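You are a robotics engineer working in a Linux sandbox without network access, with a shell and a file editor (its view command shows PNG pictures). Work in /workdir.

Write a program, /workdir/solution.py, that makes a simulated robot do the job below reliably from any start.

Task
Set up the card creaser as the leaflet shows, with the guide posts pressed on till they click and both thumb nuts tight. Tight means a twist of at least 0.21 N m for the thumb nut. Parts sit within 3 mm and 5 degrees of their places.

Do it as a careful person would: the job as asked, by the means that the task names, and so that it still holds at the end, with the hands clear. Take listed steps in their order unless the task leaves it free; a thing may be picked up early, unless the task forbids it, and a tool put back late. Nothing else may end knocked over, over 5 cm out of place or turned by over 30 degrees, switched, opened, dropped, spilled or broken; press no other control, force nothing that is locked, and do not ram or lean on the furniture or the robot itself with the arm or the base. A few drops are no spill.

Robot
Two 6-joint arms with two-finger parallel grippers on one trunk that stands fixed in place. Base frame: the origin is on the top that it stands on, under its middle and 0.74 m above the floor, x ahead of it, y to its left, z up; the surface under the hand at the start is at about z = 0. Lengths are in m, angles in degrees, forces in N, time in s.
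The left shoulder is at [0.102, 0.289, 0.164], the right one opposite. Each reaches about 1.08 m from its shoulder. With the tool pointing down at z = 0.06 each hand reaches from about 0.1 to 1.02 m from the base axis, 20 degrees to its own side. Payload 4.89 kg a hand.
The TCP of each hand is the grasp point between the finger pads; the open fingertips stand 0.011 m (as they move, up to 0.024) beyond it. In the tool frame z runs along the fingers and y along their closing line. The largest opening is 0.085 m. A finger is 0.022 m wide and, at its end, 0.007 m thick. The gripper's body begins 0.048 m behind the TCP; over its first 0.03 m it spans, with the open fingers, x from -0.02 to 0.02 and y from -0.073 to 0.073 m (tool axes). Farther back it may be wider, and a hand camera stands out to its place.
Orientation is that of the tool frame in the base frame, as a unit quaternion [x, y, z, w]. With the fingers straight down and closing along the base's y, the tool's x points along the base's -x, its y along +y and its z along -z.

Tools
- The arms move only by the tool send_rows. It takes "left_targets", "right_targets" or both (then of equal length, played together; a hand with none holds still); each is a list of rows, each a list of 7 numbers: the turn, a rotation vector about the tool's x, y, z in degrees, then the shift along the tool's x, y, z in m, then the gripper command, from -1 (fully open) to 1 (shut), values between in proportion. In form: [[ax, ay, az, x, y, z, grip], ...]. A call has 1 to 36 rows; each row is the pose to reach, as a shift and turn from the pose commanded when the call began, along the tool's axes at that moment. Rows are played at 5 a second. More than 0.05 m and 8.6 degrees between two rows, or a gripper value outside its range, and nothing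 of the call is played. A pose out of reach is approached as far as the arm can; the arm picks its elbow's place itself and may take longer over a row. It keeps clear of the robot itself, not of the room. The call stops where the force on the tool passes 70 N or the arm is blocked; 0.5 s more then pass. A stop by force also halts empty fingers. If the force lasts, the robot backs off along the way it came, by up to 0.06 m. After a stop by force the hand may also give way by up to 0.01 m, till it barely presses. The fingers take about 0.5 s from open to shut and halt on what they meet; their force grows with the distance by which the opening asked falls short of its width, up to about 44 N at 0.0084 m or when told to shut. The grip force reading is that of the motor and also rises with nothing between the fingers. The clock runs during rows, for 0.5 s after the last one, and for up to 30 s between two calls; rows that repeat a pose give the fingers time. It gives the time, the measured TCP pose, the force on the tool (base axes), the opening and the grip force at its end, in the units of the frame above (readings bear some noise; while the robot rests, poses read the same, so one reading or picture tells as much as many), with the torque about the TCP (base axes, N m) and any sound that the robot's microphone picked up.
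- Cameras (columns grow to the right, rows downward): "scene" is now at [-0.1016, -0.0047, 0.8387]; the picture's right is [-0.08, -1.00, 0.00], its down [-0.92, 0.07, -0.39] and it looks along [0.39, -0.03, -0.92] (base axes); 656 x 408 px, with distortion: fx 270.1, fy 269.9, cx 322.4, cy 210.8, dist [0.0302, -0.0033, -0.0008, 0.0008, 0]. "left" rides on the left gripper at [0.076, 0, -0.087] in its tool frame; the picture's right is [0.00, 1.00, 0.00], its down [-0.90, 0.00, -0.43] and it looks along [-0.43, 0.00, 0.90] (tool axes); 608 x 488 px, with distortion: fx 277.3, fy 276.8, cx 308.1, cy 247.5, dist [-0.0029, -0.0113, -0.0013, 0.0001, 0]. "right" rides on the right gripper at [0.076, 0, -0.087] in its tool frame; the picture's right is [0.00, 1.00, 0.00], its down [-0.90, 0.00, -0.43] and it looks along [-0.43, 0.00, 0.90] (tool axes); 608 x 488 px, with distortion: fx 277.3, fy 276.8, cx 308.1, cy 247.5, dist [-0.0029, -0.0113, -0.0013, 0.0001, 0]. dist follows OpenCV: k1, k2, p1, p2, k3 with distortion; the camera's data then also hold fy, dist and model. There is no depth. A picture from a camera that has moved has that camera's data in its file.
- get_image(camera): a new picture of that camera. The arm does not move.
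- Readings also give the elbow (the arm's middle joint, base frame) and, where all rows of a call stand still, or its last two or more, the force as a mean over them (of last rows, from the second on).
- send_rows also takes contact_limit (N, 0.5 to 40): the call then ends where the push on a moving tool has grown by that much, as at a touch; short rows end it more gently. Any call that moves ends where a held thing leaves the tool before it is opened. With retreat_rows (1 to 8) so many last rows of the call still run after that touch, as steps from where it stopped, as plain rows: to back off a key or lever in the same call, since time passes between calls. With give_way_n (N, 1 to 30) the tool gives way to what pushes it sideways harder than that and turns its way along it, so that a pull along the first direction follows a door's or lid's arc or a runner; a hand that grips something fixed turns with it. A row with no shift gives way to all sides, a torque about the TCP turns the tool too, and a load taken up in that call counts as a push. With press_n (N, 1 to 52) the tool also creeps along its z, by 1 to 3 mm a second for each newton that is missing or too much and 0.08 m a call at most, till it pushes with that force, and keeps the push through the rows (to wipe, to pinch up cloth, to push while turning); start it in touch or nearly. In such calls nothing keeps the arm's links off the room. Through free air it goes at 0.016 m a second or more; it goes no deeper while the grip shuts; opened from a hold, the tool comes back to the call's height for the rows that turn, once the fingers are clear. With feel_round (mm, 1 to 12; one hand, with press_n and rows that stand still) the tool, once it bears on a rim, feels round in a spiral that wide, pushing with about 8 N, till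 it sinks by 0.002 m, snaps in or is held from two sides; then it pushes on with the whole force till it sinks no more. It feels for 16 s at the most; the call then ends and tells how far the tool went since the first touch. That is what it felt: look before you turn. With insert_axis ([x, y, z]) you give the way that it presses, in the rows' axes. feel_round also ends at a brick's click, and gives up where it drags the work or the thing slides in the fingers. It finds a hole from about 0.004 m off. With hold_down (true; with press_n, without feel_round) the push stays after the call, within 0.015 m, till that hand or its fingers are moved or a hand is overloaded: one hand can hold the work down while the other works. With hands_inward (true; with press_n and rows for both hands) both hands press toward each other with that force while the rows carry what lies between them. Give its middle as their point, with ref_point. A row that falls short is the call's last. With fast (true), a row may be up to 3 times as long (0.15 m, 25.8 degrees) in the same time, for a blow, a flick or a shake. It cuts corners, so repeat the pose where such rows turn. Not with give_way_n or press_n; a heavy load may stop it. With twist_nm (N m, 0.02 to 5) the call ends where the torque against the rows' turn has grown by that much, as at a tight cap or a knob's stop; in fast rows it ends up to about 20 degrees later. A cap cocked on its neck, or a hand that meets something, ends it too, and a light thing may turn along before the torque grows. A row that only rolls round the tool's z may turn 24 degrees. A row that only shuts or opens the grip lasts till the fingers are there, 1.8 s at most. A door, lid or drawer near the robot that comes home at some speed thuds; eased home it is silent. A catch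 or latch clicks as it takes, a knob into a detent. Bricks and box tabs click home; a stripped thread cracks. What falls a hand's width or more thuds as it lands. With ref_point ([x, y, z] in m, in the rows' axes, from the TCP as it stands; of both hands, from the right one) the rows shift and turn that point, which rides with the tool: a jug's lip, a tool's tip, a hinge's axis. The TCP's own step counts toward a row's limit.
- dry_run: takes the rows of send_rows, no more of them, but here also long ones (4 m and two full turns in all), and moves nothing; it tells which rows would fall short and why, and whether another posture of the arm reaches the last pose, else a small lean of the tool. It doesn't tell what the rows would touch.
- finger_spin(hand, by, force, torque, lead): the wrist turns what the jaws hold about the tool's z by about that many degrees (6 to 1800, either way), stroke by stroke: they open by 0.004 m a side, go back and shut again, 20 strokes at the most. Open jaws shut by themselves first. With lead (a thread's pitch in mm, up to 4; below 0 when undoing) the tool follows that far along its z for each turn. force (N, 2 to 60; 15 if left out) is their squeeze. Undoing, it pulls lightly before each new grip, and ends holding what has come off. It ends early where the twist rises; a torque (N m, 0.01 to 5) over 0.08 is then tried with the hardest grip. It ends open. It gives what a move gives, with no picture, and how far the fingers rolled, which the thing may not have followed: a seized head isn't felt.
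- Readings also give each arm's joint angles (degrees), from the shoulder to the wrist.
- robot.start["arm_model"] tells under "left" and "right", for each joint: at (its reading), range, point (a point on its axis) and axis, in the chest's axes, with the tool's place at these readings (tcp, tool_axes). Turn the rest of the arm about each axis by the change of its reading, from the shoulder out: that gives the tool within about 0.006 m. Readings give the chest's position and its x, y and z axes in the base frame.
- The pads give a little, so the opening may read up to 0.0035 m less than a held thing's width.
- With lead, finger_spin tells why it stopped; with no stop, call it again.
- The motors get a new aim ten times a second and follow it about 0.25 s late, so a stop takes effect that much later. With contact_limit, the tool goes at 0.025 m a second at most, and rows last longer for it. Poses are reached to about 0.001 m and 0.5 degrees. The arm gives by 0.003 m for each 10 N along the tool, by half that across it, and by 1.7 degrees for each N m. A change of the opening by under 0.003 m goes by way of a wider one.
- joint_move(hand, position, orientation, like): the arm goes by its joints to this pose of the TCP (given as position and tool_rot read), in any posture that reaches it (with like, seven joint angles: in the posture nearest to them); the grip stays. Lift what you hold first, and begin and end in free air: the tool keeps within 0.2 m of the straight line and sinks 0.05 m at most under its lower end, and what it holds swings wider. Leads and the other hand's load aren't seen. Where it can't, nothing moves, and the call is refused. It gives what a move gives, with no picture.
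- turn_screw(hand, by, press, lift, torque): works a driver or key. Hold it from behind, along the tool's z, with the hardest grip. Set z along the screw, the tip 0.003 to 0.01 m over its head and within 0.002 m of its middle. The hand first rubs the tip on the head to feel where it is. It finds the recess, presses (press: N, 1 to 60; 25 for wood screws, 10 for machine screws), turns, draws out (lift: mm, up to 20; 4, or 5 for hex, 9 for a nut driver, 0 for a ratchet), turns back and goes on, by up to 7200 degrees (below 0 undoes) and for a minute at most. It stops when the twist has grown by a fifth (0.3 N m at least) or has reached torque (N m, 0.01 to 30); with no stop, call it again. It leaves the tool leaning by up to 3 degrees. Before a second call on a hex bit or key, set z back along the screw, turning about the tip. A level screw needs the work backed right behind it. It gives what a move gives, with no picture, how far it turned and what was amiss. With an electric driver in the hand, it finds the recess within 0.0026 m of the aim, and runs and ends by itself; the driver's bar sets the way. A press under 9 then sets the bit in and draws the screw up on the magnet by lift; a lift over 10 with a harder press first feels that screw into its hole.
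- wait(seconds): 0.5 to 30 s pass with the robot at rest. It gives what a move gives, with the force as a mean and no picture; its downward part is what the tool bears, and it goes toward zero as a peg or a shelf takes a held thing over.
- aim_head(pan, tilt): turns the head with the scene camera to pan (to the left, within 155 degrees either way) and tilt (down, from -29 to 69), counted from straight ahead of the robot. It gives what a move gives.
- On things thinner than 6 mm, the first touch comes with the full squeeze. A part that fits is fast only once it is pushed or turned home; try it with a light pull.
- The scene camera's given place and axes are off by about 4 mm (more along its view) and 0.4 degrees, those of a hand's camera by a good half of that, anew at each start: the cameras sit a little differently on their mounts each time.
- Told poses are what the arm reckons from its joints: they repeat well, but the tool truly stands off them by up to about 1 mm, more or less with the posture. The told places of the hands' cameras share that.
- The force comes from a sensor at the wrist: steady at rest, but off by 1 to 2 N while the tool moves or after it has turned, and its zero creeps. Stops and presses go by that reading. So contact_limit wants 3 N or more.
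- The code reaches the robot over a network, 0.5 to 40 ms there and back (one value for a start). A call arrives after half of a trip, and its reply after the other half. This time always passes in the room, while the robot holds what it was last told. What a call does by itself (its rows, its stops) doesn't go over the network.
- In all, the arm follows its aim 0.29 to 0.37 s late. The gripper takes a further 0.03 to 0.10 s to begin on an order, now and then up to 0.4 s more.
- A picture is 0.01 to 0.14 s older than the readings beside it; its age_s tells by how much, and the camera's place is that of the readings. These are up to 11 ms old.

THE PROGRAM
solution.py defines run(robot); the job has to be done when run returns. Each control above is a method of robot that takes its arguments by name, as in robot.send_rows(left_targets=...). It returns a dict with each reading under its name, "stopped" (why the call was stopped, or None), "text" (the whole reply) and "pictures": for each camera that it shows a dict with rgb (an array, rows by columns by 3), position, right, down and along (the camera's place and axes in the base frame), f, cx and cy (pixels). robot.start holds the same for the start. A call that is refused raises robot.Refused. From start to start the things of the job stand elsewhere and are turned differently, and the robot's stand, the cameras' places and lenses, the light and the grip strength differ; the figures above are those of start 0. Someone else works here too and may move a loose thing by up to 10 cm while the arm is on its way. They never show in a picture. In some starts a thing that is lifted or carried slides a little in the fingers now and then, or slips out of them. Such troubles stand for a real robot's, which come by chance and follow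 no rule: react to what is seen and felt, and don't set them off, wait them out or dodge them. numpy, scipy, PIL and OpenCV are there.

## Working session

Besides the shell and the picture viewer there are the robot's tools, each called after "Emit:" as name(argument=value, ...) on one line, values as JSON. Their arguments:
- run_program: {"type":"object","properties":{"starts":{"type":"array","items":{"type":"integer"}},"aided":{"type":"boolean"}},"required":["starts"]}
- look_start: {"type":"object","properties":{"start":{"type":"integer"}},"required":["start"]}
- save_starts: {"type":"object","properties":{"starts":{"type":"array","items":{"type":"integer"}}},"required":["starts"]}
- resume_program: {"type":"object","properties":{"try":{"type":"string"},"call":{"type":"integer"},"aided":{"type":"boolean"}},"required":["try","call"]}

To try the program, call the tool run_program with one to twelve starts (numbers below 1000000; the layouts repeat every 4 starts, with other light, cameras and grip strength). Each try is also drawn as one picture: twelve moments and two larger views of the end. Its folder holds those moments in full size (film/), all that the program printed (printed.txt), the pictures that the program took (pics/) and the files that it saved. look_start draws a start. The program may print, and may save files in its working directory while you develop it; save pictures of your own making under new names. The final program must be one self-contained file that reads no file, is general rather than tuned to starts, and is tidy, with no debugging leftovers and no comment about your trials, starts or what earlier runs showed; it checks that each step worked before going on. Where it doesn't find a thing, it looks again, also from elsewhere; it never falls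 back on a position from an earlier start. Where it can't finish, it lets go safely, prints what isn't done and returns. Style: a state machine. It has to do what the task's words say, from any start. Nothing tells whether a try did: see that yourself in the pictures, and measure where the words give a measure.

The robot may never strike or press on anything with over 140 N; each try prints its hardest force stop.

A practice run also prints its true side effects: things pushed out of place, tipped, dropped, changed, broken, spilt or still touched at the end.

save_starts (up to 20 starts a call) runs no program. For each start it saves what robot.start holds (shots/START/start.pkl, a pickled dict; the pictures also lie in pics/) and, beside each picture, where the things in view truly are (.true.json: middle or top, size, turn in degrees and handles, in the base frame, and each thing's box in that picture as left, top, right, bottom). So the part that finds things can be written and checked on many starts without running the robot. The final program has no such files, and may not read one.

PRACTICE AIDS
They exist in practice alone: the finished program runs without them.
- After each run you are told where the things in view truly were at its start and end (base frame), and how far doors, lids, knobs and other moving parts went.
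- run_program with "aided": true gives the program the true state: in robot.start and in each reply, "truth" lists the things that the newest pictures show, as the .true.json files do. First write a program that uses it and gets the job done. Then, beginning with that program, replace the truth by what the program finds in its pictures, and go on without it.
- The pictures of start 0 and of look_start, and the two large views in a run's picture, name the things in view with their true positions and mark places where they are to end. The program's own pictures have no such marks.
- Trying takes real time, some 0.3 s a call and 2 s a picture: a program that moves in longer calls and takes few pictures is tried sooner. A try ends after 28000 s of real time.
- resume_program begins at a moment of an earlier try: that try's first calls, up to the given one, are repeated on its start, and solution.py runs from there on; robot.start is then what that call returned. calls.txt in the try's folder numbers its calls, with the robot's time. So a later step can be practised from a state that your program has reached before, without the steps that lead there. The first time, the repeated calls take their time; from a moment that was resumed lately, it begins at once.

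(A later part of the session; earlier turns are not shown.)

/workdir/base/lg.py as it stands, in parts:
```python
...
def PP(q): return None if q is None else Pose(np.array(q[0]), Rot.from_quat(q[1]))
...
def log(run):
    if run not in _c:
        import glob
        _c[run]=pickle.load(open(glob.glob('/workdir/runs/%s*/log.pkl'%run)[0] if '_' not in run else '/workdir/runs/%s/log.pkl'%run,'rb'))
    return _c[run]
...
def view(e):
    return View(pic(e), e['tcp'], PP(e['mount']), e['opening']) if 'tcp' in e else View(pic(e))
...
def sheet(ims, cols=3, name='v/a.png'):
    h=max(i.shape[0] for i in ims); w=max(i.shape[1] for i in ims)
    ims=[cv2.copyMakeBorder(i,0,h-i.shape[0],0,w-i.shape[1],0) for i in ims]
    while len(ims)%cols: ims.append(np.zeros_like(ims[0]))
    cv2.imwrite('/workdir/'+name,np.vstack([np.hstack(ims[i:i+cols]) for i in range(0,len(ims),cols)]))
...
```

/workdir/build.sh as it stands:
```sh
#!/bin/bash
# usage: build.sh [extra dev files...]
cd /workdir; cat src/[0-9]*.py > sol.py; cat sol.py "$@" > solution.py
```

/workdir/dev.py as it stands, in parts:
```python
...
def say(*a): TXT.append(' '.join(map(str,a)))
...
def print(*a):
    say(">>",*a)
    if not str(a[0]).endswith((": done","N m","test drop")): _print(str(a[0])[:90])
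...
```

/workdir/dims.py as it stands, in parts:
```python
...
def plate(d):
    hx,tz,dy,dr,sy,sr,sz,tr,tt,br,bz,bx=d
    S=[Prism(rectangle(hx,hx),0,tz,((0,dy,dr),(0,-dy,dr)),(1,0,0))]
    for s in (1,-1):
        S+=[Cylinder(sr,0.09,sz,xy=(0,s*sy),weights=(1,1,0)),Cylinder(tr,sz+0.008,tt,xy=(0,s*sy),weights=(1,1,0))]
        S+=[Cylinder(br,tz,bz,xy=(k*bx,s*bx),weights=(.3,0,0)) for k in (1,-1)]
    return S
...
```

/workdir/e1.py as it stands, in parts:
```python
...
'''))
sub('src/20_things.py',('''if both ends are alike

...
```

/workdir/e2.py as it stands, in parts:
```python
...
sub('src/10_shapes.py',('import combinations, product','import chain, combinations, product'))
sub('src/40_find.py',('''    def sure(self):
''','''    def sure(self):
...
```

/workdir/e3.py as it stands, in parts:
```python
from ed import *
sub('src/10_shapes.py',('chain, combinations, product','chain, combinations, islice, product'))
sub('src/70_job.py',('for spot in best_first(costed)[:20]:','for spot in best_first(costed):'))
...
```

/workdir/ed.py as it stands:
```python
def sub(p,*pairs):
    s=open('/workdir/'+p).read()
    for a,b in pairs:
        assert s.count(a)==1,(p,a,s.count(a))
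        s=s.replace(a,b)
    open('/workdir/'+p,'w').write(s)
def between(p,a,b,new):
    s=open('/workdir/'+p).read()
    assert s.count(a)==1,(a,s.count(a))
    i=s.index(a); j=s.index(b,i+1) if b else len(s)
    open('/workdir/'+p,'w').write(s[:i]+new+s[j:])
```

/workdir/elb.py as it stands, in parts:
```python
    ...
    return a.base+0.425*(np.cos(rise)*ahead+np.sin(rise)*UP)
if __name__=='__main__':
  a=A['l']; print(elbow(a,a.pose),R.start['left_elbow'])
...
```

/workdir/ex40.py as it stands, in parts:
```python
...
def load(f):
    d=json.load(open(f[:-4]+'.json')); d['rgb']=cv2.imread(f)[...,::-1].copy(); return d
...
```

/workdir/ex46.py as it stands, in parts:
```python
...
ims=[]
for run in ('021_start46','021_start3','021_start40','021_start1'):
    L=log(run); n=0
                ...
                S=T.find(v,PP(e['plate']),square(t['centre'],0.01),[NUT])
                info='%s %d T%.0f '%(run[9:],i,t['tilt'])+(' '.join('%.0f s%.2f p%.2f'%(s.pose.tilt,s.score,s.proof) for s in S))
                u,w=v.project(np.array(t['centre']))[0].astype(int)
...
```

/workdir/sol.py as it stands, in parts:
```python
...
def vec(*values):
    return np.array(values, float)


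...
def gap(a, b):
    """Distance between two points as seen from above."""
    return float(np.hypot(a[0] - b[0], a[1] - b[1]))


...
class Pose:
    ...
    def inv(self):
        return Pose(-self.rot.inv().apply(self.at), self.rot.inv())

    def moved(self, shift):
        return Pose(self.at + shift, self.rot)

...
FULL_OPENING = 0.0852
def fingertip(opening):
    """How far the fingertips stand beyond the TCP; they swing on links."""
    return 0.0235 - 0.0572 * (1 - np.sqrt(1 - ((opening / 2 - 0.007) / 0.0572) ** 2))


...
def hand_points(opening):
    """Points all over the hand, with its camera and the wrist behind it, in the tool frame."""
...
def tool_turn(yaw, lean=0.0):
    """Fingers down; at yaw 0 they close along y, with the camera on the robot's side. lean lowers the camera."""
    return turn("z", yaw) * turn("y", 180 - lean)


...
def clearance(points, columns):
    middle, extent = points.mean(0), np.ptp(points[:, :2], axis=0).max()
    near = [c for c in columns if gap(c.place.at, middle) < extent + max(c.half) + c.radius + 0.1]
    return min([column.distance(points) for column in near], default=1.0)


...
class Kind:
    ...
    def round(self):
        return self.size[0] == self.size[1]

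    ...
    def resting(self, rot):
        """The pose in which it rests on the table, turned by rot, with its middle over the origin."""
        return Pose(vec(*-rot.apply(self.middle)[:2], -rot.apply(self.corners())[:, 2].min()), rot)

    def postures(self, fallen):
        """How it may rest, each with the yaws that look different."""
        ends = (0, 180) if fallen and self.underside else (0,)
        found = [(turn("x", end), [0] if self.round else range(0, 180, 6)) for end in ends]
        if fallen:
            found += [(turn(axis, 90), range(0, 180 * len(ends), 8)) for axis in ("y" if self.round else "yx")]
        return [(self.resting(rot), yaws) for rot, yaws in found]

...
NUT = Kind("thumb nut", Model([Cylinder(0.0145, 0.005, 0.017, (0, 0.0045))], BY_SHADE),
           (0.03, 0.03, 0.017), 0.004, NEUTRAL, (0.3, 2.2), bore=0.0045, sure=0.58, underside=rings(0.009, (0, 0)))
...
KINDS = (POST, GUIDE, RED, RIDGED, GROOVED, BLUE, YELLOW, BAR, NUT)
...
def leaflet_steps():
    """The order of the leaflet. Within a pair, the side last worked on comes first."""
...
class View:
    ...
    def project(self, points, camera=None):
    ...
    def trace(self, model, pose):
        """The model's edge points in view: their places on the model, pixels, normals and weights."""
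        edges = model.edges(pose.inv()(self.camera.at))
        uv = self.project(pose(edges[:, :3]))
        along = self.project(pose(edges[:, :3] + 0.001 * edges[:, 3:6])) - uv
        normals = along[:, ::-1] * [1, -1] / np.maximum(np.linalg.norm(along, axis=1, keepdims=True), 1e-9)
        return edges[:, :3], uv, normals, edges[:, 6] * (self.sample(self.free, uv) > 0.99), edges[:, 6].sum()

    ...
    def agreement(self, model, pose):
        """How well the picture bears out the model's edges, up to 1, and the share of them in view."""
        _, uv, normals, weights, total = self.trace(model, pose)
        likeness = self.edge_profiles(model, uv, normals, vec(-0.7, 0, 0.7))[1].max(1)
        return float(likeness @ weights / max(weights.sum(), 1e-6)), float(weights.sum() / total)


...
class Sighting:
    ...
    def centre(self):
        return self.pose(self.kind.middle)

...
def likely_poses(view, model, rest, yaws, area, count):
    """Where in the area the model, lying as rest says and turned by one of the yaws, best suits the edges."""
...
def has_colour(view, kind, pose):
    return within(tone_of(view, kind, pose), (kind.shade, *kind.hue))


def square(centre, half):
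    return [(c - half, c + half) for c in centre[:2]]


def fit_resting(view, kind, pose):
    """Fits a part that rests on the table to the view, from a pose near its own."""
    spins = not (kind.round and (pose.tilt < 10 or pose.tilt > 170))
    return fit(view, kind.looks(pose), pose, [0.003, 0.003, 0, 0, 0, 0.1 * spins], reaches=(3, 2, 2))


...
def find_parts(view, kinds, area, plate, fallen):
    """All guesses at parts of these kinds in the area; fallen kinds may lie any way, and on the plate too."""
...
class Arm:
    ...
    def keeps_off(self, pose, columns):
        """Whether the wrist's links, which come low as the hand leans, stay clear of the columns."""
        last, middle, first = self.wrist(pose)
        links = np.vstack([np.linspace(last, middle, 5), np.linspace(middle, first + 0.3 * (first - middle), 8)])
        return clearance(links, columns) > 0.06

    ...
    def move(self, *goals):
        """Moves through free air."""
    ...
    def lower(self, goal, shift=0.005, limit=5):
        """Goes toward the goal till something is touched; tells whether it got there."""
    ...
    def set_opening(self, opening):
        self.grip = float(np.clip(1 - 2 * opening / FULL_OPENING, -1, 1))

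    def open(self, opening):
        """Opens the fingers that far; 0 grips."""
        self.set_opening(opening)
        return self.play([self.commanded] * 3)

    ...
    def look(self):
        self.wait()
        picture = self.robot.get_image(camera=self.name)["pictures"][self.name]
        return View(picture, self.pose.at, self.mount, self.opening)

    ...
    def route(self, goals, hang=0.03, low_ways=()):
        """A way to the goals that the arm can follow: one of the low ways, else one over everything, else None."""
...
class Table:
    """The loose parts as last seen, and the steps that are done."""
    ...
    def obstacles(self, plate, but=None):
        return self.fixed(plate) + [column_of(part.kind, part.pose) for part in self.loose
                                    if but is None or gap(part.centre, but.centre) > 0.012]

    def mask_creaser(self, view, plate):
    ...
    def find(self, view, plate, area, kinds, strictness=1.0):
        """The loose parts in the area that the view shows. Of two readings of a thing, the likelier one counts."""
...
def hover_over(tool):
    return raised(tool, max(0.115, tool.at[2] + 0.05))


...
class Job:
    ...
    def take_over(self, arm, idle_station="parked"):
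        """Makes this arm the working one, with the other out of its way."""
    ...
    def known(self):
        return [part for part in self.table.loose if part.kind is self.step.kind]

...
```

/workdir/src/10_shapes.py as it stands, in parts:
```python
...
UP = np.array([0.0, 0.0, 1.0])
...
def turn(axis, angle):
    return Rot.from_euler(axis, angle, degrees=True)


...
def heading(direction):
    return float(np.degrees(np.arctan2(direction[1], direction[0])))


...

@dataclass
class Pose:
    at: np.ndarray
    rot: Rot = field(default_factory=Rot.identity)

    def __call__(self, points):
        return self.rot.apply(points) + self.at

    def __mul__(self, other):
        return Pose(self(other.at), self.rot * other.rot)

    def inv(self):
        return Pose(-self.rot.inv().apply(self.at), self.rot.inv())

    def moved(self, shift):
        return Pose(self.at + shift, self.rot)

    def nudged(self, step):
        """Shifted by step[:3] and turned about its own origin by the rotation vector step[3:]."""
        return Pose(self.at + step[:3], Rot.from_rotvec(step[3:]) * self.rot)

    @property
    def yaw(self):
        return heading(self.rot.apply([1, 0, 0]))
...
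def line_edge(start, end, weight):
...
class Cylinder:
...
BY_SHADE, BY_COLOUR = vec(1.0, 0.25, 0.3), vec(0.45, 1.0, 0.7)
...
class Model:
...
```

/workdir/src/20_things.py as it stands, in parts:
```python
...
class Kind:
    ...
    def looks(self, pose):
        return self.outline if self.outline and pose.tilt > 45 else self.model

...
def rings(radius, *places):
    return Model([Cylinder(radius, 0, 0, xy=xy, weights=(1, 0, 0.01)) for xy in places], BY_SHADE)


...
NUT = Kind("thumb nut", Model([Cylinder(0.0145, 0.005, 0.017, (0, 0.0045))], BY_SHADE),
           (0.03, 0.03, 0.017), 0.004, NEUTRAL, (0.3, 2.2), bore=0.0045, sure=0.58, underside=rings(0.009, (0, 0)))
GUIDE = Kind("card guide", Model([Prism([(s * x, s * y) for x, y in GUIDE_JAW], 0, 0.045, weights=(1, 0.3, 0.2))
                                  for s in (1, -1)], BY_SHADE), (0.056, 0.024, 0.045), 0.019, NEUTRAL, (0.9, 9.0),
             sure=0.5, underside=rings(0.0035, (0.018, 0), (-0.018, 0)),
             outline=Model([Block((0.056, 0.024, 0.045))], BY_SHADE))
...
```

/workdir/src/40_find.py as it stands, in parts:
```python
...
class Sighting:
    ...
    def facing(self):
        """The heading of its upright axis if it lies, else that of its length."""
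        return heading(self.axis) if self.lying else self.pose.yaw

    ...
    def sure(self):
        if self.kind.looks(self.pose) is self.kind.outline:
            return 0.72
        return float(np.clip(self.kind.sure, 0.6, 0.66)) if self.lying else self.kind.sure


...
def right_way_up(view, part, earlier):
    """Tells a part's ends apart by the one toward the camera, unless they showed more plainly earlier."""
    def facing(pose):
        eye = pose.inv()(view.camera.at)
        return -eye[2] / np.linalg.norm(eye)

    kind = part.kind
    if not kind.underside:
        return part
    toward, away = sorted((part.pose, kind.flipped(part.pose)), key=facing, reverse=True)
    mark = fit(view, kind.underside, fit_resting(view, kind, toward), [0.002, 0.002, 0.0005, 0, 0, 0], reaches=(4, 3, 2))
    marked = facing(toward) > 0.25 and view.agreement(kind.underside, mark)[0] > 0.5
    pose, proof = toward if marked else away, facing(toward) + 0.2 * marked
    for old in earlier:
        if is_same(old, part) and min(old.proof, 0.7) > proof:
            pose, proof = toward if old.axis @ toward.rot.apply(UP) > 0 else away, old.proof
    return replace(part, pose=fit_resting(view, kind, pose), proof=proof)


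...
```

View /workdir/v/a.png

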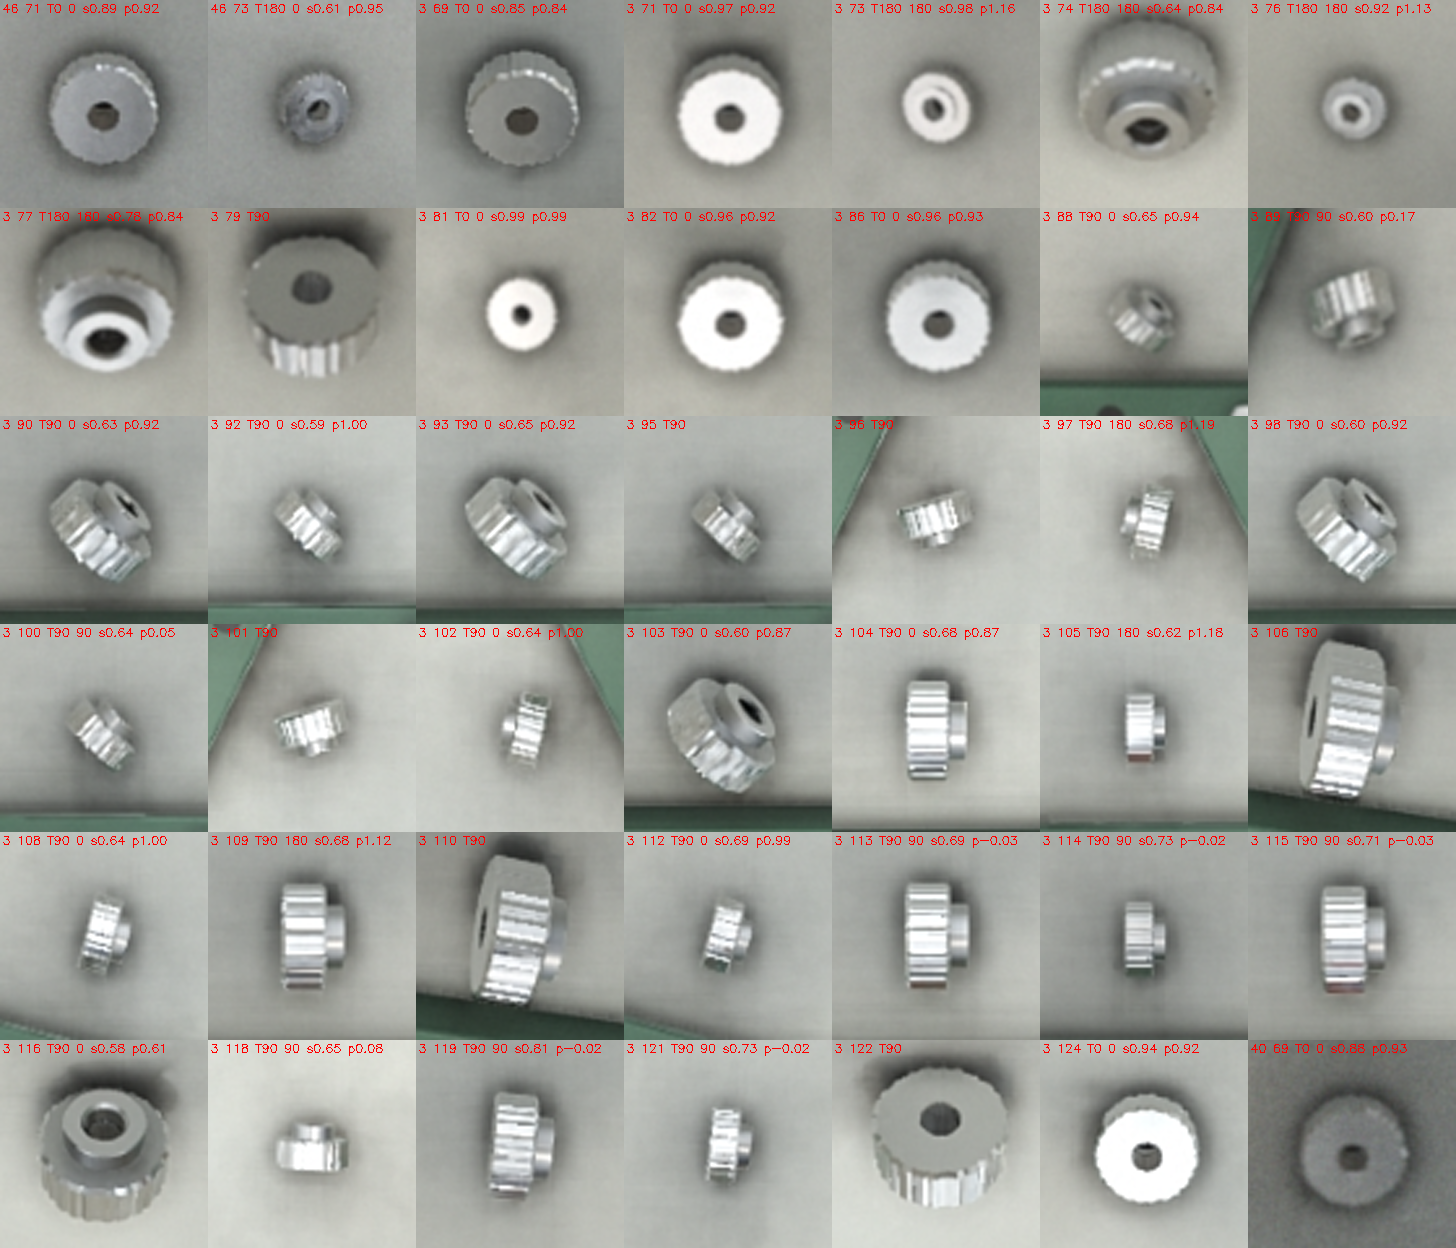

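```bash
cd /workdir; cat > mkset.py <<'E'
# collects logged views of parts in odd postures (and upright nuts)
from lg import *
import glob,sys
out=[]
for f in sorted(sum([glob.glob('runs/%s*/log.pkl'%r) for r in sys.argv[1:]],[])):
    run=f.split('/')[1]; L=log(run); K={k.name:k for k in KINDS}
    for i,e in enumerate(L):
        if 'tcp' not in e or not e.get('truth') or not e['plate'] or e['state'] not in('aim','search_near','search_table'): continue
        for t in e['truth']:
            if t['name'] in K and t['centre'][2]<0.05 and gap(t['centre'],e['tcp'])<0.2 and (t['name']=='thumb nut' and e['step'].startswith('thumb') and (t['tilt']>8 or i%2) or 8<t['tilt'] and (t['tilt']<170 or K[t['name']].underside)):
                u,w=view(e).project(np.array(t['centre']))[0]
                if 15<u<593 and 15<w<473: out.append((run,i,e,t))
    log.__globals__['_c'].clear()
pickle.dump(out,open('oddset.pkl','wb'))
import collections; print(collections.Counter((t['name'],int(round(t['tilt']/30)*30)) for _,_,_,t in out))
E
python3 mkset.py 017 018 019 021; cat > evs.py <<'E'
from lg import *
import collections,sys
D=pickle.load(open('oddset.pkl','rb')); K={k.name:k for k in KINDS}
def ev(name,verbose=False):
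    C=collections.defaultdict(collections.Counter); sc=collections.defaultdict(list); k=K[name]
    for run,i,e,t in D:
        if t['name']!=name: continue
        T=Table(); T.fallen={k}; T.done=leaflet_steps()[:e['ndone']]; v=view(e)
        S=[s for s in T.find(v,PP(e['plate']),square(t['centre'],0.025),[k]) if gap(s.centre,t['centre'])<0.03]
        key=int(round(t['tilt']/45)*45); obl='obl' if v.tool.tilt<170 else 'top'
        if not S: r='miss'
        else:
            s=S[0]; d=abs(s.pose.tilt-t['tilt']); d=d if k.underside else min(d,abs(180-s.pose.tilt-t['tilt']))
            r=('ok' if np.linalg.norm(s.centre-t['centre'])<0.004 else 'off') if d<30 else 'as%.0f'%s.pose.tilt
            sc[key,r].append(s.score)
        C[key,obl][r]+=1
        if verbose and r!='ok': print(run,i,e['state'],obl,t['tilt'],r,[(np.round((s.centre-t['centre'])*1000),round(s.score,2)) for s in S[:1]])
    for key in sorted(C): print(name,key,dict(C[key]))
    print({k:(round(min(v),2),round(float(np.median(v)),2),round(max(v),2)) for k,v in sorted(sc.items())})
if __name__=='__main__':
    for n in sys.argv[2:]: ev(n,sys.argv[1]=='v')
E
time python3 evs.py q "thumb nut" "guide post" "card guide" "blue spacer" "red spacer" "grooved wheel"
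```

```text
Counter({('thumb nut', 90): 82, ('guide post', 90): 52, ('blue spacer', 90): 25, ('guide post', 180): 19, ('card guide', 90): 16, ('thumb nut', 0): 14, ('thumb nut', 150): 13, ('thumb nut', 180): 11, ('card guide', 120): 8, ('red spacer', 90): 3, ('card guide', 180): 2, ('grooved wheel', 150): 2})
thumb nut (0, 'obl') {'ok': 1}
thumb nut (0, 'top') {'ok': 13}
thumb nut (90, 'obl') {'as0': 3, 'miss': 19}
thumb nut (90, 'top') {'miss': 39, 'off': 4, 'as0': 9, 'ok': 5, 'as180': 3}
thumb nut (135, 'obl') {'miss': 6}
thumb nut (135, 'top') {'as180': 1, 'miss': 6}
thumb nut (180, 'obl') {'ok': 4}
thumb nut (180, 'top') {'ok': 6, 'as0': 1}
{(0, 'ok'): (0.85, 0.94, 0.99), (90, 'as0'): (0.58, 0.64, 0.69), (90, 'as180'): (0.62, 0.68, 0.68), (90, 'off'): (0.62, 0.65, 0.69), (90, 'ok'): (0.6, 0.73, 0.81), (135, 'as180'): (0.72, 0.72, 0.72), (180, 'as0'): (0.61, 0.61, 0.61), (180, 'ok'): (0.63, 0.84, 0.98)}
guide post (90, 'obl') {'ok': 5, 'miss': 12, 'as0': 1, 'off': 1}
guide post (90, 'top') {'ok': 24, 'miss': 5, 'as0': 3, 'off': 1}
guide post (180, 'obl') {'ok': 7}
guide post (180, 'top') {'miss': 1, 'ok': 11}
{(90, 'as0'): (0.56, 0.62, 0.66), (90, 'off'): (0.64, 0.64, 0.64), (90, 'ok'): (0.6, 0.83, 0.93), (180, 'ok'): (0.66, 0.8, 0.94)}
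card guide (90, 'obl') {'ok': 8, 'miss': 1}
card guide (90, 'top') {'ok': 7, 'off': 5, 'miss': 3}
card guide (180, 'obl') {'ok': 1}
card guide (180, 'top') {'ok': 1}
{(90, 'off'): (0.72, 0.89, 0.9), (90, 'ok'): (0.79, 0.91, 0.96), (180, 'ok'): (0.94, 0.97, 0.99)}
blue spacer (90, 'obl') {'ok': 1, 'miss': 3}
blue spacer (90, 'top') {'ok': 7, 'miss': 4, 'off': 10}
{(90, 'off'): (0.83, 0.86, 0.88), (90, 'ok'): (0.86, 0.89, 0.92)}
red spacer (90, 'top') {'ok': 1, 'miss': 2}
{(90, 'ok'): (0.85, 0.85, 0.85)}
grooved wheel (135, 'top') {'off': 2}
{(135, 'off'): (0.74, 0.84, 0.94)}
real	1m7.049s
user	1m5.680s
sys	0m0.767s
```

```bash
cd /workdir; cat > cr.py <<'E'
from evs import *
def crops(name,sel,N=48,half=36,cols=8):
    ims=[]
    for run,i,e,t in D:
        if t['name']==name and sel(t,view(e)):
            v=view(e); u,w=v.project(np.array(t['centre']))[0].astype(int)
            im=cv2.copyMakeBorder(pic(e)['rgb'][...,::-1],half,half,half,half,0)[w:w+2*half,u:u+2*half]
            im=cv2.resize(im,(180,180),interpolation=cv2.INTER_CUBIC); cv2.putText(im,'%s %d T%.0f'%(run[:3]+run[9:],i,t['tilt']),(2,12),0,0.4,(0,0,255),1); ims.append(im)
    sheet(ims[:N],cols)
if __name__=='__main__':
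    import collections; print(collections.Counter((r,tuple(np.round(t['centre'],2)),round(t['tilt'])) for r,i,e,t in D if t['name']=='thumb nut' and 8<t['tilt']<170))
    D[:]=[d for d in D if d[0]!='021_start3']
    crops('thumb nut',lambda t,v:8<t['tilt']<170 and v.tool.tilt>170,40)
E
python3 cr.py | sed 's/np.float64//g'
```

```text
Counter({('019_start7', ((0.29), (0.08), (0.03)), 90): 52, ('018_start0', ((0.27), (0.14), (0.02)), 139): 13, ('021_start3', ((0.22), (-0.07), (0.02)), 90): 13, ('021_start3', ((0.24), (-0.08), (0.02)), 90): 10, ('021_start3', ((0.24), (-0.1), (0.02)), 90): 5, ('019_start7', ((0.3), (0.22), (0.02)), 90): 1, ('021_start3', ((0.39), (0.28), (0.02)), 90): 1})
```

View /workdir/v/a.png

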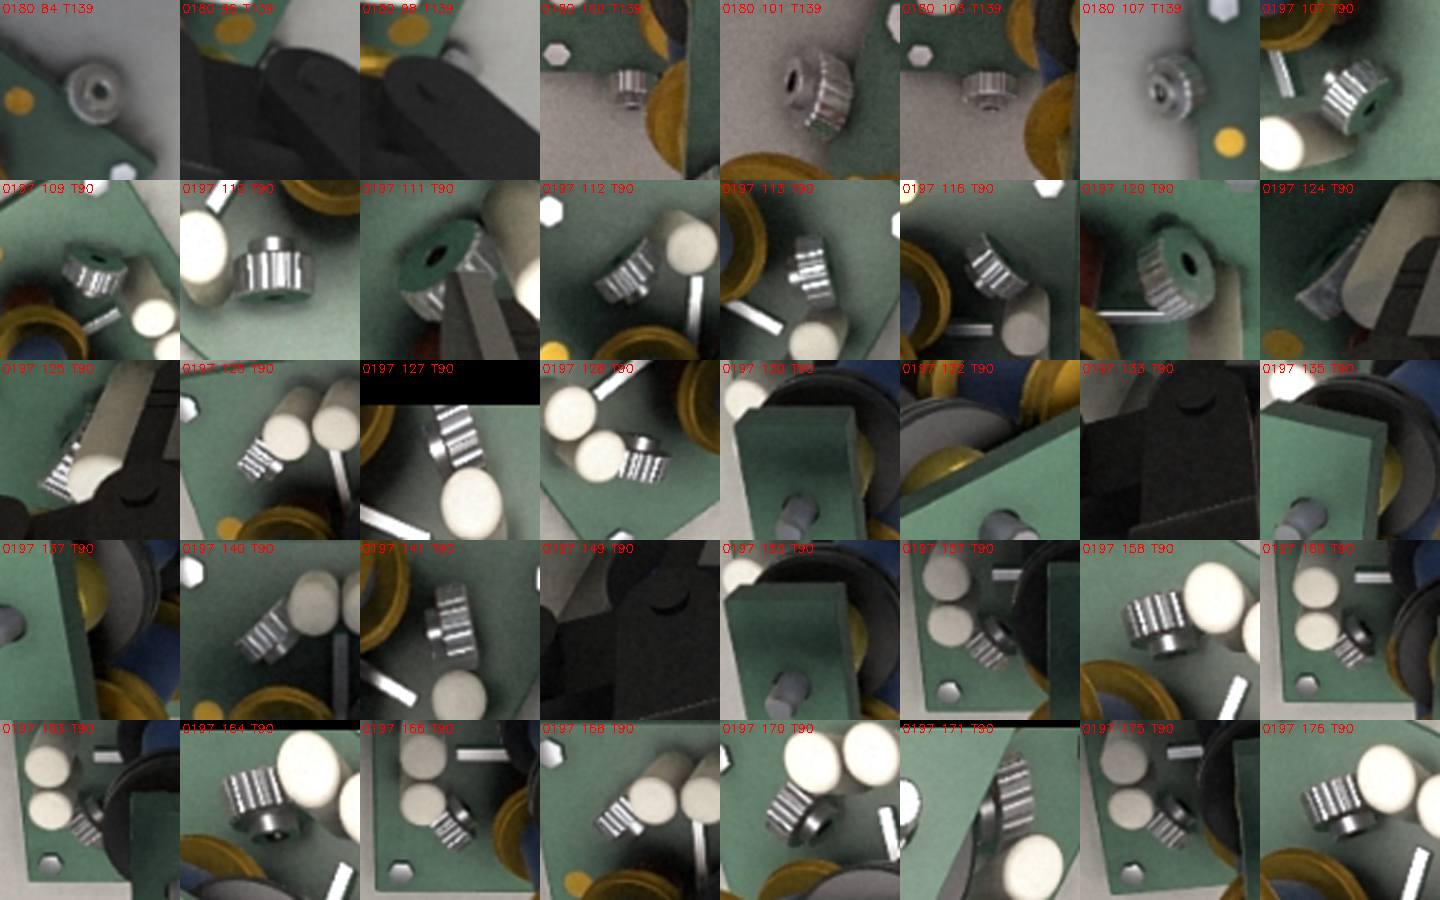

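```bash
cd /workdir; cat > e4.py <<'E'
from ed import *
sub('src/10_shapes.py',('''@dataclass
class Prism:''','''@dataclass
class Knurl:
    """The ribs round a cylinder, which show as stripes from the side."""
    radius: float
    low: float
    high: float
    weight: float

    def edges(self, eye):
        side_on = np.hypot(*eye[:2]) / np.linalg.norm(eye)
        ribs = turn("z", heading(eye) + np.arange(-30, 31, 12)).apply([self.radius, 0, 0])
        return np.vstack([line_edge(rib + UP * self.low, rib + UP * self.high, self.weight * side_on ** 4) for rib in ribs])


class Boss(Cylinder):
    """A stub under a wider head, which hides it from above."""

    def edges(self, eye):
        return super().edges(eye)[:None if eye[2] < 0.5 * gap(eye, self.xy) else 0]


@dataclass
class Prism:'''))
sub('src/20_things.py',('''underside=rings(0.009, (0, 0)))''','''underside=rings(0.009, (0, 0)),
           outline=Model([Cylinder(0.0147, 0.005, 0.017, (0, 0.0045), weights=(1, 0.7, 0.7)), Knurl(0.0147, 0.005, 0.017, 1),
                          Boss(0.009, 0, 0.005, (0.0045, 0), weights=(1, 1, 1))], BY_SHADE))'''))
sub('src/40_find.py',('''        if self.kind.looks(self.pose) is self.kind.outline:
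            return 0.72
''','''        if self.kind is GUIDE and self.pose.tilt > 45:
            return 0.72
'''),
('''    pose, proof = toward if marked else away, facing(toward) + 0.2 * marked
''','''    pose = toward if marked else away if facing(toward) > 0.25 else part.pose
    proof = facing(toward) + 0.2 * marked
'''))
E
python3 e4.py; ./build.sh; cat > evn.py <<'E'
from evs import *
import evs,sol
ALL=list(D)
def both(name='thumb nut',v=False):
    D[:]=[d for d in ALL if not(d[0]=='019_start7' and d[3]['centre'][2]>0.025) and d[0]!='018_start0']; ev(name,v)
    D[:]=[d for d in ALL if (d[0]=='019_start7' and d[3]['centre'][2]>0.025) or d[0]=='018_start0']; ev(name)
if __name__=='__main__': both(v=True)
E
python3 evn.py | sed 's/np.float64//g;s/array//g'
```

```text
017_start4 96 aim obl 180 miss []
019_start7 105 aim obl 90 as0 [(([ 9.,  5., -6.]), 0.69)]
021_start3 77 aim obl 180 miss []
021_start3 79 aim obl 90 miss []
021_start3 88 search_near top 90 as0 [(([-1., -0., -6.]), 0.58)]
021_start3 89 search_near top 90 miss []
021_start3 90 aim top 90 miss []
021_start3 92 search_near top 90 as0 [(([ 5., -1., -6.]), 0.59)]
021_start3 93 aim top 90 miss []
021_start3 95 search_near top 90 miss []
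021_start3 96 search_near top 90 miss []
021_start3 97 search_near top 90 as180 [(([-1.,  1., -6.]), 0.63)]
021_start3 98 aim top 90 miss []
021_start3 100 search_near top 90 miss []
021_start3 101 search_near top 90 miss []
021_start3 102 search_near top 90 as180 [(([-0.,  0., -6.]), 0.59)]
021_start3 103 aim obl 90 as0 [(([ 2., -5., -6.]), 0.6)]
021_start3 104 aim top 90 off [(([ 6., -1.,  0.]), 0.79)]
021_start3 105 search_near top 90 miss []
021_start3 106 aim obl 90 miss []
021_start3 108 search_near top 90 as0 [(([ 4., -5., -6.]), 0.64)]
021_start3 109 aim top 90 off [(([ 5., -5.,  0.]), 0.73)]
021_start3 110 aim obl 90 miss []
021_start3 112 search_near top 90 as180 [(([ 4., -5., -6.]), 0.69)]
021_start3 113 aim top 90 off [(([ 5., -5.,  0.]), 0.72)]
021_start3 114 search_near top 90 as180 [(([ 1., -1., -6.]), 0.63)]
021_start3 115 aim top 90 off [(([ 5., -5.,  0.]), 0.75)]
021_start3 116 aim obl 90 miss []
021_start3 118 search_near top 90 as180 [(([ 2., -5., -6.]), 0.59)]
021_start3 119 aim top 90 off [(([ 5., -2.,  0.]), 0.69)]
021_start3 121 search_near top 90 off [(([5., 0., 0.]), 0.68)]
021_start3 122 aim obl 90 miss []
021_start46 73 search_near top 180 as0 [(([ 0., -1., -0.]), 0.61)]
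thumb nut (0, 'obl') {'ok': 1}
thumb nut (0, 'top') {'ok': 12}
thumb nut (90, 'obl') {'as0': 2, 'miss': 5}
thumb nut (90, 'top') {'as0': 3, 'miss': 9, 'as180': 5, 'off': 6}
thumb nut (180, 'obl') {'miss': 2, 'ok': 2}
thumb nut (180, 'top') {'ok': 6, 'as0': 1}
{(0, 'ok'): (0.85, 0.93, 0.99), (90, 'as0'): (0.58, 0.6, 0.69), (90, 'as180'): (0.59, 0.63, 0.69), (90, 'off'): (0.68, 0.72, 0.79), (180, 'as0'): (0.61, 0.61, 0.61), (180, 'ok'): (0.63, 0.88, 0.98)}
thumb nut (0, 'top') {'ok': 1}
thumb nut (90, 'obl') {'miss': 15}
thumb nut (90, 'top') {'miss': 36, 'off': 1}
thumb nut (135, 'obl') {'miss': 6}
thumb nut (135, 'top') {'as180': 1, 'miss': 6}
{(0, 'ok'): (0.94, 0.94, 0.94), (90, 'off'): (0.74, 0.74, 0.74), (135, 'as180'): (0.74, 0.74, 0.74)}
```

```bash
cd /workdir; cat > ov.py <<'E'
from evs import *
def best(v,k,t,level=0):
    out=[]
    for rest,yaws in k.postures(True):
        if not 45<rest.tilt<135: continue
        for p in likely_poses(v,k.looks(rest),rest.moved(UP*level),yaws,square(t['centre'],0.015),40)[:4]:
            q=fit_resting(v,k,p); out.append((v.agreement(k.looks(q),q)[0],q,p))
    return max(out,key=lambda o:o[0]) if out else None
if __name__=='__main__':
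  ims=[]
  for run,i,e,t in D:
    if run=='021_start3' and i in(88,89,90,92,93,95,96,97,100,101,102,104,105,108,109,114,118,119):
        v=view(e); b=best(v,NUT,t); im=cv2.resize(pic(e)['rgb'][...,::-1].copy(),None,fx=5,fy=5,interpolation=cv2.INTER_CUBIC); lab=str(i)
        if b:
            _,uv,n,w,_=v.trace(NUT.outline,b[1]); lab+=' %.2f'%b[0]+' col %d'%has_colour(v,NUT,b[1])+str(np.round((b[1](NUT.middle)-t['centre'])*1000)[:2])
            for p,ww in zip(uv,w): cv2.circle(im,tuple(np.round((p+0.5)*5-0.5).astype(int)),1,(0,0,255),-1)
        im=cv2.copyMakeBorder(im,130,130,130,130,0); u,w=(v.project(np.array(t['centre']))[0]*5).astype(int); im=im[w:w+260,u:u+260].copy(); cv2.putText(im,lab,(2,12),0,0.45,(255,0,0),1); ims.append(im)
  sheet(ims,6)
E
python3 ov.py
```

```text
(no output)
```

View /workdir/v/a.png

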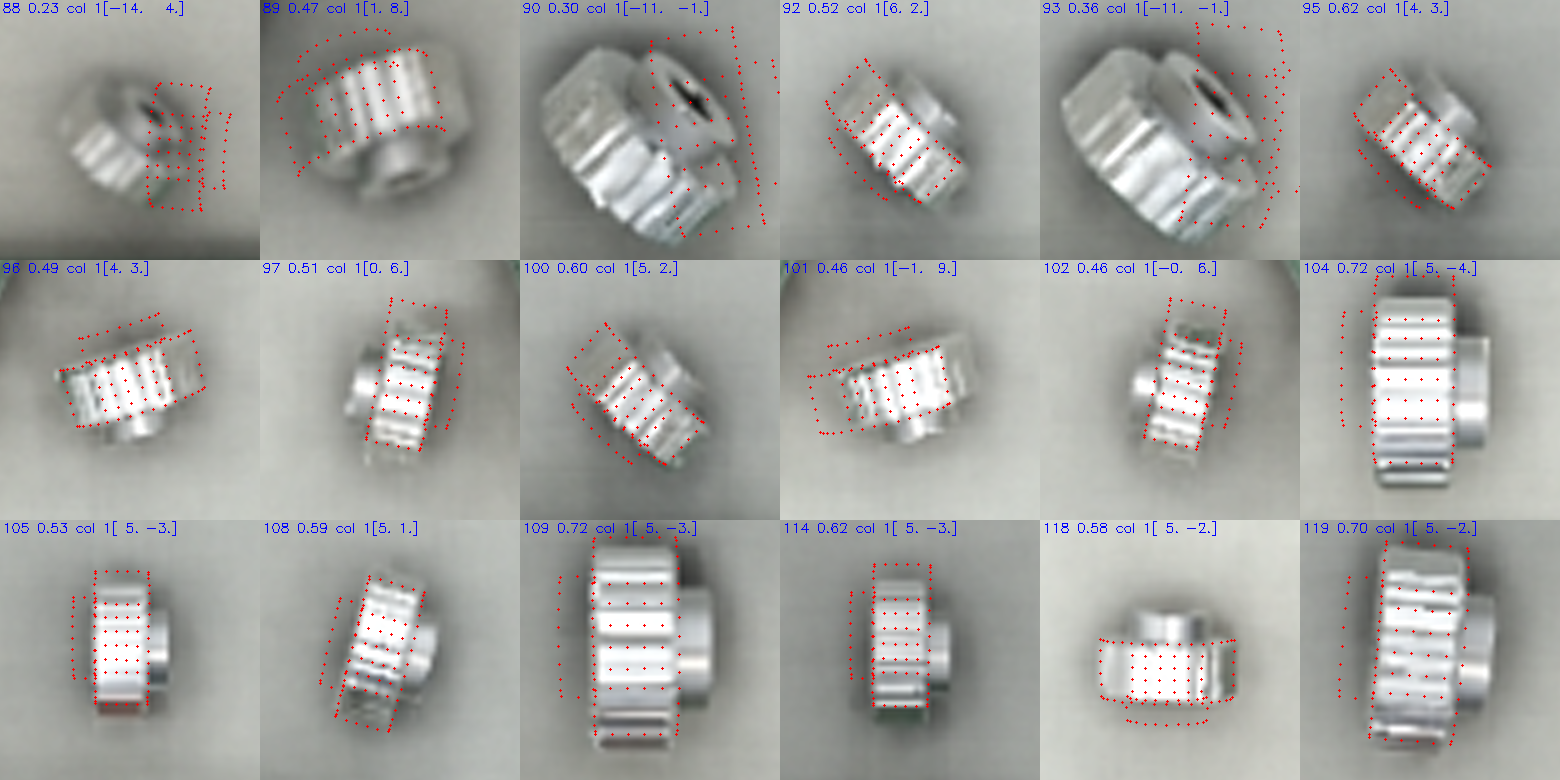

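```bash
cd /workdir; cat > ov2.py <<'E'
from evs import *
ims=[]
rest=NUT.postures(True)[2][0]; print(rest.at,rest.tilt,NUT.postures(True)[2][1], rest(NUT.middle))
for run,i,e,t in D:
    if run=='021_start3' and i in(88,89,90,92,93,95,96,97,100,101,102,104,105,108,109,114,118,119):
        v=view(e); c=vec(*t['centre'][:2],0)
        sc=[(v.agreement(NUT.outline,Pose(c+vec(dx,dy,0),turn('z',y))*rest)[0],y,dx,dy) for y in range(0,360,6) for dx in (-.001,0,.001) for dy in (-.001,0,.001)]
        s,y,dx,dy=max(sc); p=Pose(c+vec(dx,dy,0),turn('z',y))*rest; q=fit_resting(v,NUT,p)
        im=cv2.resize(pic(e)['rgb'][...,::-1].copy(),None,fx=5,fy=5,interpolation=cv2.INTER_CUBIC); lab='%d %.2f %.2f y%d'%(i,s,v.agreement(NUT.outline,q)[0],y)+str(np.round((q(NUT.middle)-t['centre'])*1000)[:2])
        _,uv,n,w,_=v.trace(NUT.outline,q)
        for p,ww in zip(uv,w): cv2.circle(im,tuple(np.round((p+0.5)*5-0.5).astype(int)),1,(0,0,255),-1)
        im=cv2.copyMakeBorder(im,130,130,130,130,0); u,w=(v.project(np.array(t['centre']))[0]*5).astype(int); im=im[w:w+260,u:u+260].copy(); cv2.putText(im,lab,(2,12),0,0.45,(255,0,0),1); ims.append(im)
sheet(ims,6)
E
python3 ov2.py
```

```text
[-0.0085 -0.      0.015 ] 89.99999999999999 range(0, 360, 8) [0.    0.    0.015]
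```

View /workdir/v/a.png

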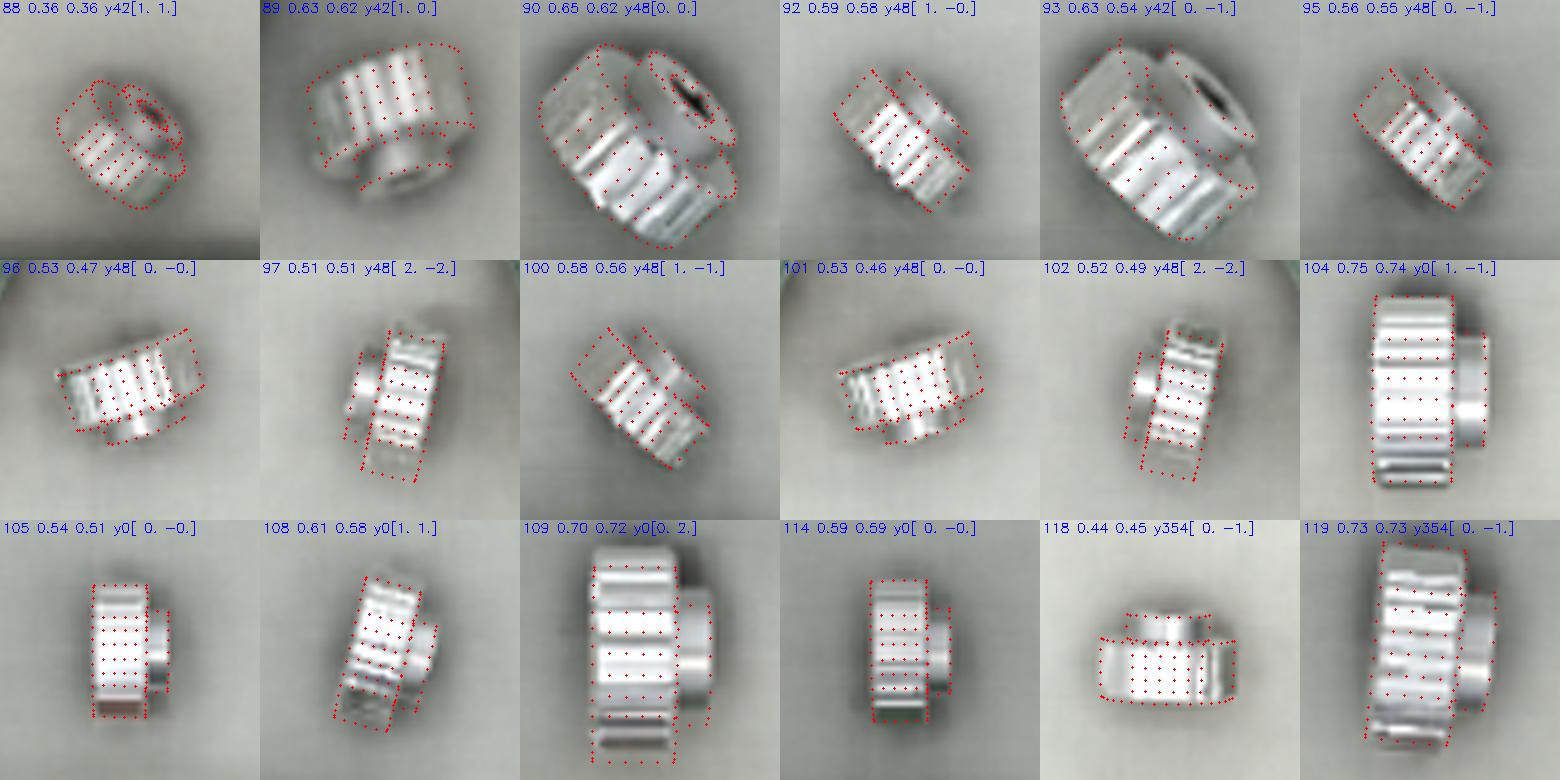

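```bash
cd /workdir; cat > e5.py <<'E'
from ed import *
between('src/10_shapes.py','class Boss(Cylinder):','@dataclass\nclass Prism','''class Boss(Cylinder):
    """A stub under a wider head, which hides its root, and from above all of it."""

    def edges(self, eye):
        found = super().edges(eye)
        return found[(found[:, 2] < self.high) & (eye[2] < 0.5 * gap(eye, self.xy))]


''')
E
python3 e5.py; ./build.sh; cat > bore.py <<'E'
from evn import *
B=Model([Cylinder(0.0045,0,0.017,weights=(1,0,0))],BY_SHADE)
import collections; R=collections.defaultdict(list)
for run,i,e,t in ALL:
    if t['name']!='thumb nut': continue
    v=view(e); T=Table(); T.done=leaflet_steps()[:e['ndone']]; T.mask_creaser(v,PP(e['plate']))
    S=find_parts(v,[NUT],square(t['centre'],0.015),PP(e['plate']),{NUT})
    hard=t['centre'][2]>0.025 or 100<t['tilt']<170
    st=[s for s in S if not s.lying]; ly=[s for s in S if s.lying]
    key=round(t['tilt']/90)*90
    if st:
        s=max(st,key=lambda s:s.score)
        if s.score>0.5: R['standing on',key,hard].append((round(s.score,2),round(v.agreement(B,s.pose)[0],2)))
    if ly:
        s=max(ly,key=lambda s:s.score)
        if v.tool.tilt>170 and s.score>0.3: R['lying on',key,hard].append((round(s.score,2),int(np.linalg.norm(s.centre-t['centre'])*1000),round(s.facing)) if key==90 else round(s.score,2))
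for k in sorted(R): print(k,R[k])
E
python3 bore.py | sed 's/np.float64//g; s/, /,/g'
```

```text
('lying on',90,False) [(0.5,4,-137),(0.43,6,47),(0.43,5,-130),(0.5,7,48),(0.44,13,33),(0.46,6,-130),(0.38,7,-128),(0.62,2,48),(0.47,3,53),(0.46,3,48),(0.72,2,0),(0.46,5,179),(0.56,5,-179),(0.6,2,0),(0.47,7,-177),(0.65,3,-1),(0.56,6,179),(0.66,6,-177),(0.48,5,178),(0.71,5,174),(0.61,5,175)]
('lying on',90,True) [(0.6,6,-133),(0.57,6,-134),(0.5,5,-139),(0.46,7,39),(0.61,6,-138),(0.34,6,44),(0.38,6,-142)]
('lying on',180,False) [0.37]
('lying on',180,True) [0.36]
('standing on',0,False) [(0.91,0.98),(0.94,0.98),(0.96,0.99),(0.9,0.96),(0.94,0.97),(0.93,0.99),(0.96,0.99),(0.85,0.99),(0.97,0.99),(0.99,0.98),(0.88,0.94),(0.93,0.98),(0.97,0.96),(0.89,0.97)]
('standing on',90,False) [(0.69,0.89),(0.63,0.95),(0.57,0.44),(0.51,0.29),(0.54,-0.06),(0.59,0.51),(0.56,0.51),(0.52,0.44),(0.53,0.4),(0.63,0.39),(0.53,0.04),(0.56,0.42),(0.59,0.49),(0.58,0.5),(0.59,0.34),(0.63,0.82),(0.55,0.38),(0.7,0.67),(0.62,0.47),(0.56,0.38),(0.56,0.19),(0.51,0.93),(0.62,0.33),(0.61,0.49),(0.62,0.46),(0.57,0.96)]
('standing on',90,True) [(0.52,0.55),(0.52,0.64)]
('standing on',180,False) [(0.96,0.98),(0.98,0.99),(0.88,0.97),(0.78,0.87),(0.64,0.9),(0.98,0.98),(0.63,0.92),(0.92,0.98),(0.52,0.97),(0.61,0.87)]
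('standing on',180,True) [(0.75,0.82),(0.5,0.45),(0.56,0.36)]
```

```bash
cd /workdir; cat > exp_lie.py <<'E'


def HOOK(j):
    def choose():
        CUR['state']='setup'; j.todo=j.todo[-1:]; arm=j.arms[0]; rng=np.random.default_rng(int(abs(arm.plate.at[0])*1e7))
        part=min(j.known(),key=lambda p:p.centre[1]); j.part=part
        fake=Sighting(NUT,part.pose,1); j.take_over(arm)
        for yaw in (120,90,150,60,180,30):
            rot=tool_turn(yaw,45); tool=Pose(part.centre+UP*0.006-rot.apply([0,0,fingertip(0.03)-0.003]),rot)
            if clearance(tool(hand_points(0.05)),j.table.obstacles(arm.plate,part))<0.003 or not arm.keeps_off(tool,j.table.obstacles(arm.plate)): continue
            spot=vec(0.42,-0.38,0); way=arm.route([hover_over(tool),tool])
            if way: break
        arm.set_opening(0.05); arm.move(*way[:-1]); arm.lower(tool); arm.open(0); held=arm.pose.inv()*part.pose
        for yaw in rng.permutation([0,30,-30,-60,60]):
            rest=NUT.resting(tool_turn(yaw,-45)*held.rot).moved(spot); T=rest*held.inv(); way=arm.route([T.moved(UP*0.02),T])
            if way: break
        arm.move(*way[:-1]); arm.lower(T.moved(-UP*0.004),0.003,4); arm.open(0.04); arm.move(hover_over(arm.commanded))
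        say('LAID',rest(NUT.middle),heading(rest.rot.apply(UP))); arm.set_opening(FULL_OPENING); CUR['state']='search_near'
        for k in range(16):
            z=0.25 if k<10 else 0.115; b=rng.uniform(-150,150); r=0.11 if k<10 else 0.005
            P=Pose(spot+UP*z+turn('z',b).apply([0.05*(k<10),0,0])+vec(*rng.uniform(-r,r,2),0),tool_turn(b))
            if P.at[0]>0.5: P.at[0]=0.5
            way=arm.route([P])
            if way: arm.move(*way); arm.look()
        return None
    j.choose=choose
E
./build.sh dev.py exp_lie.py
```

```text
(no output)
```

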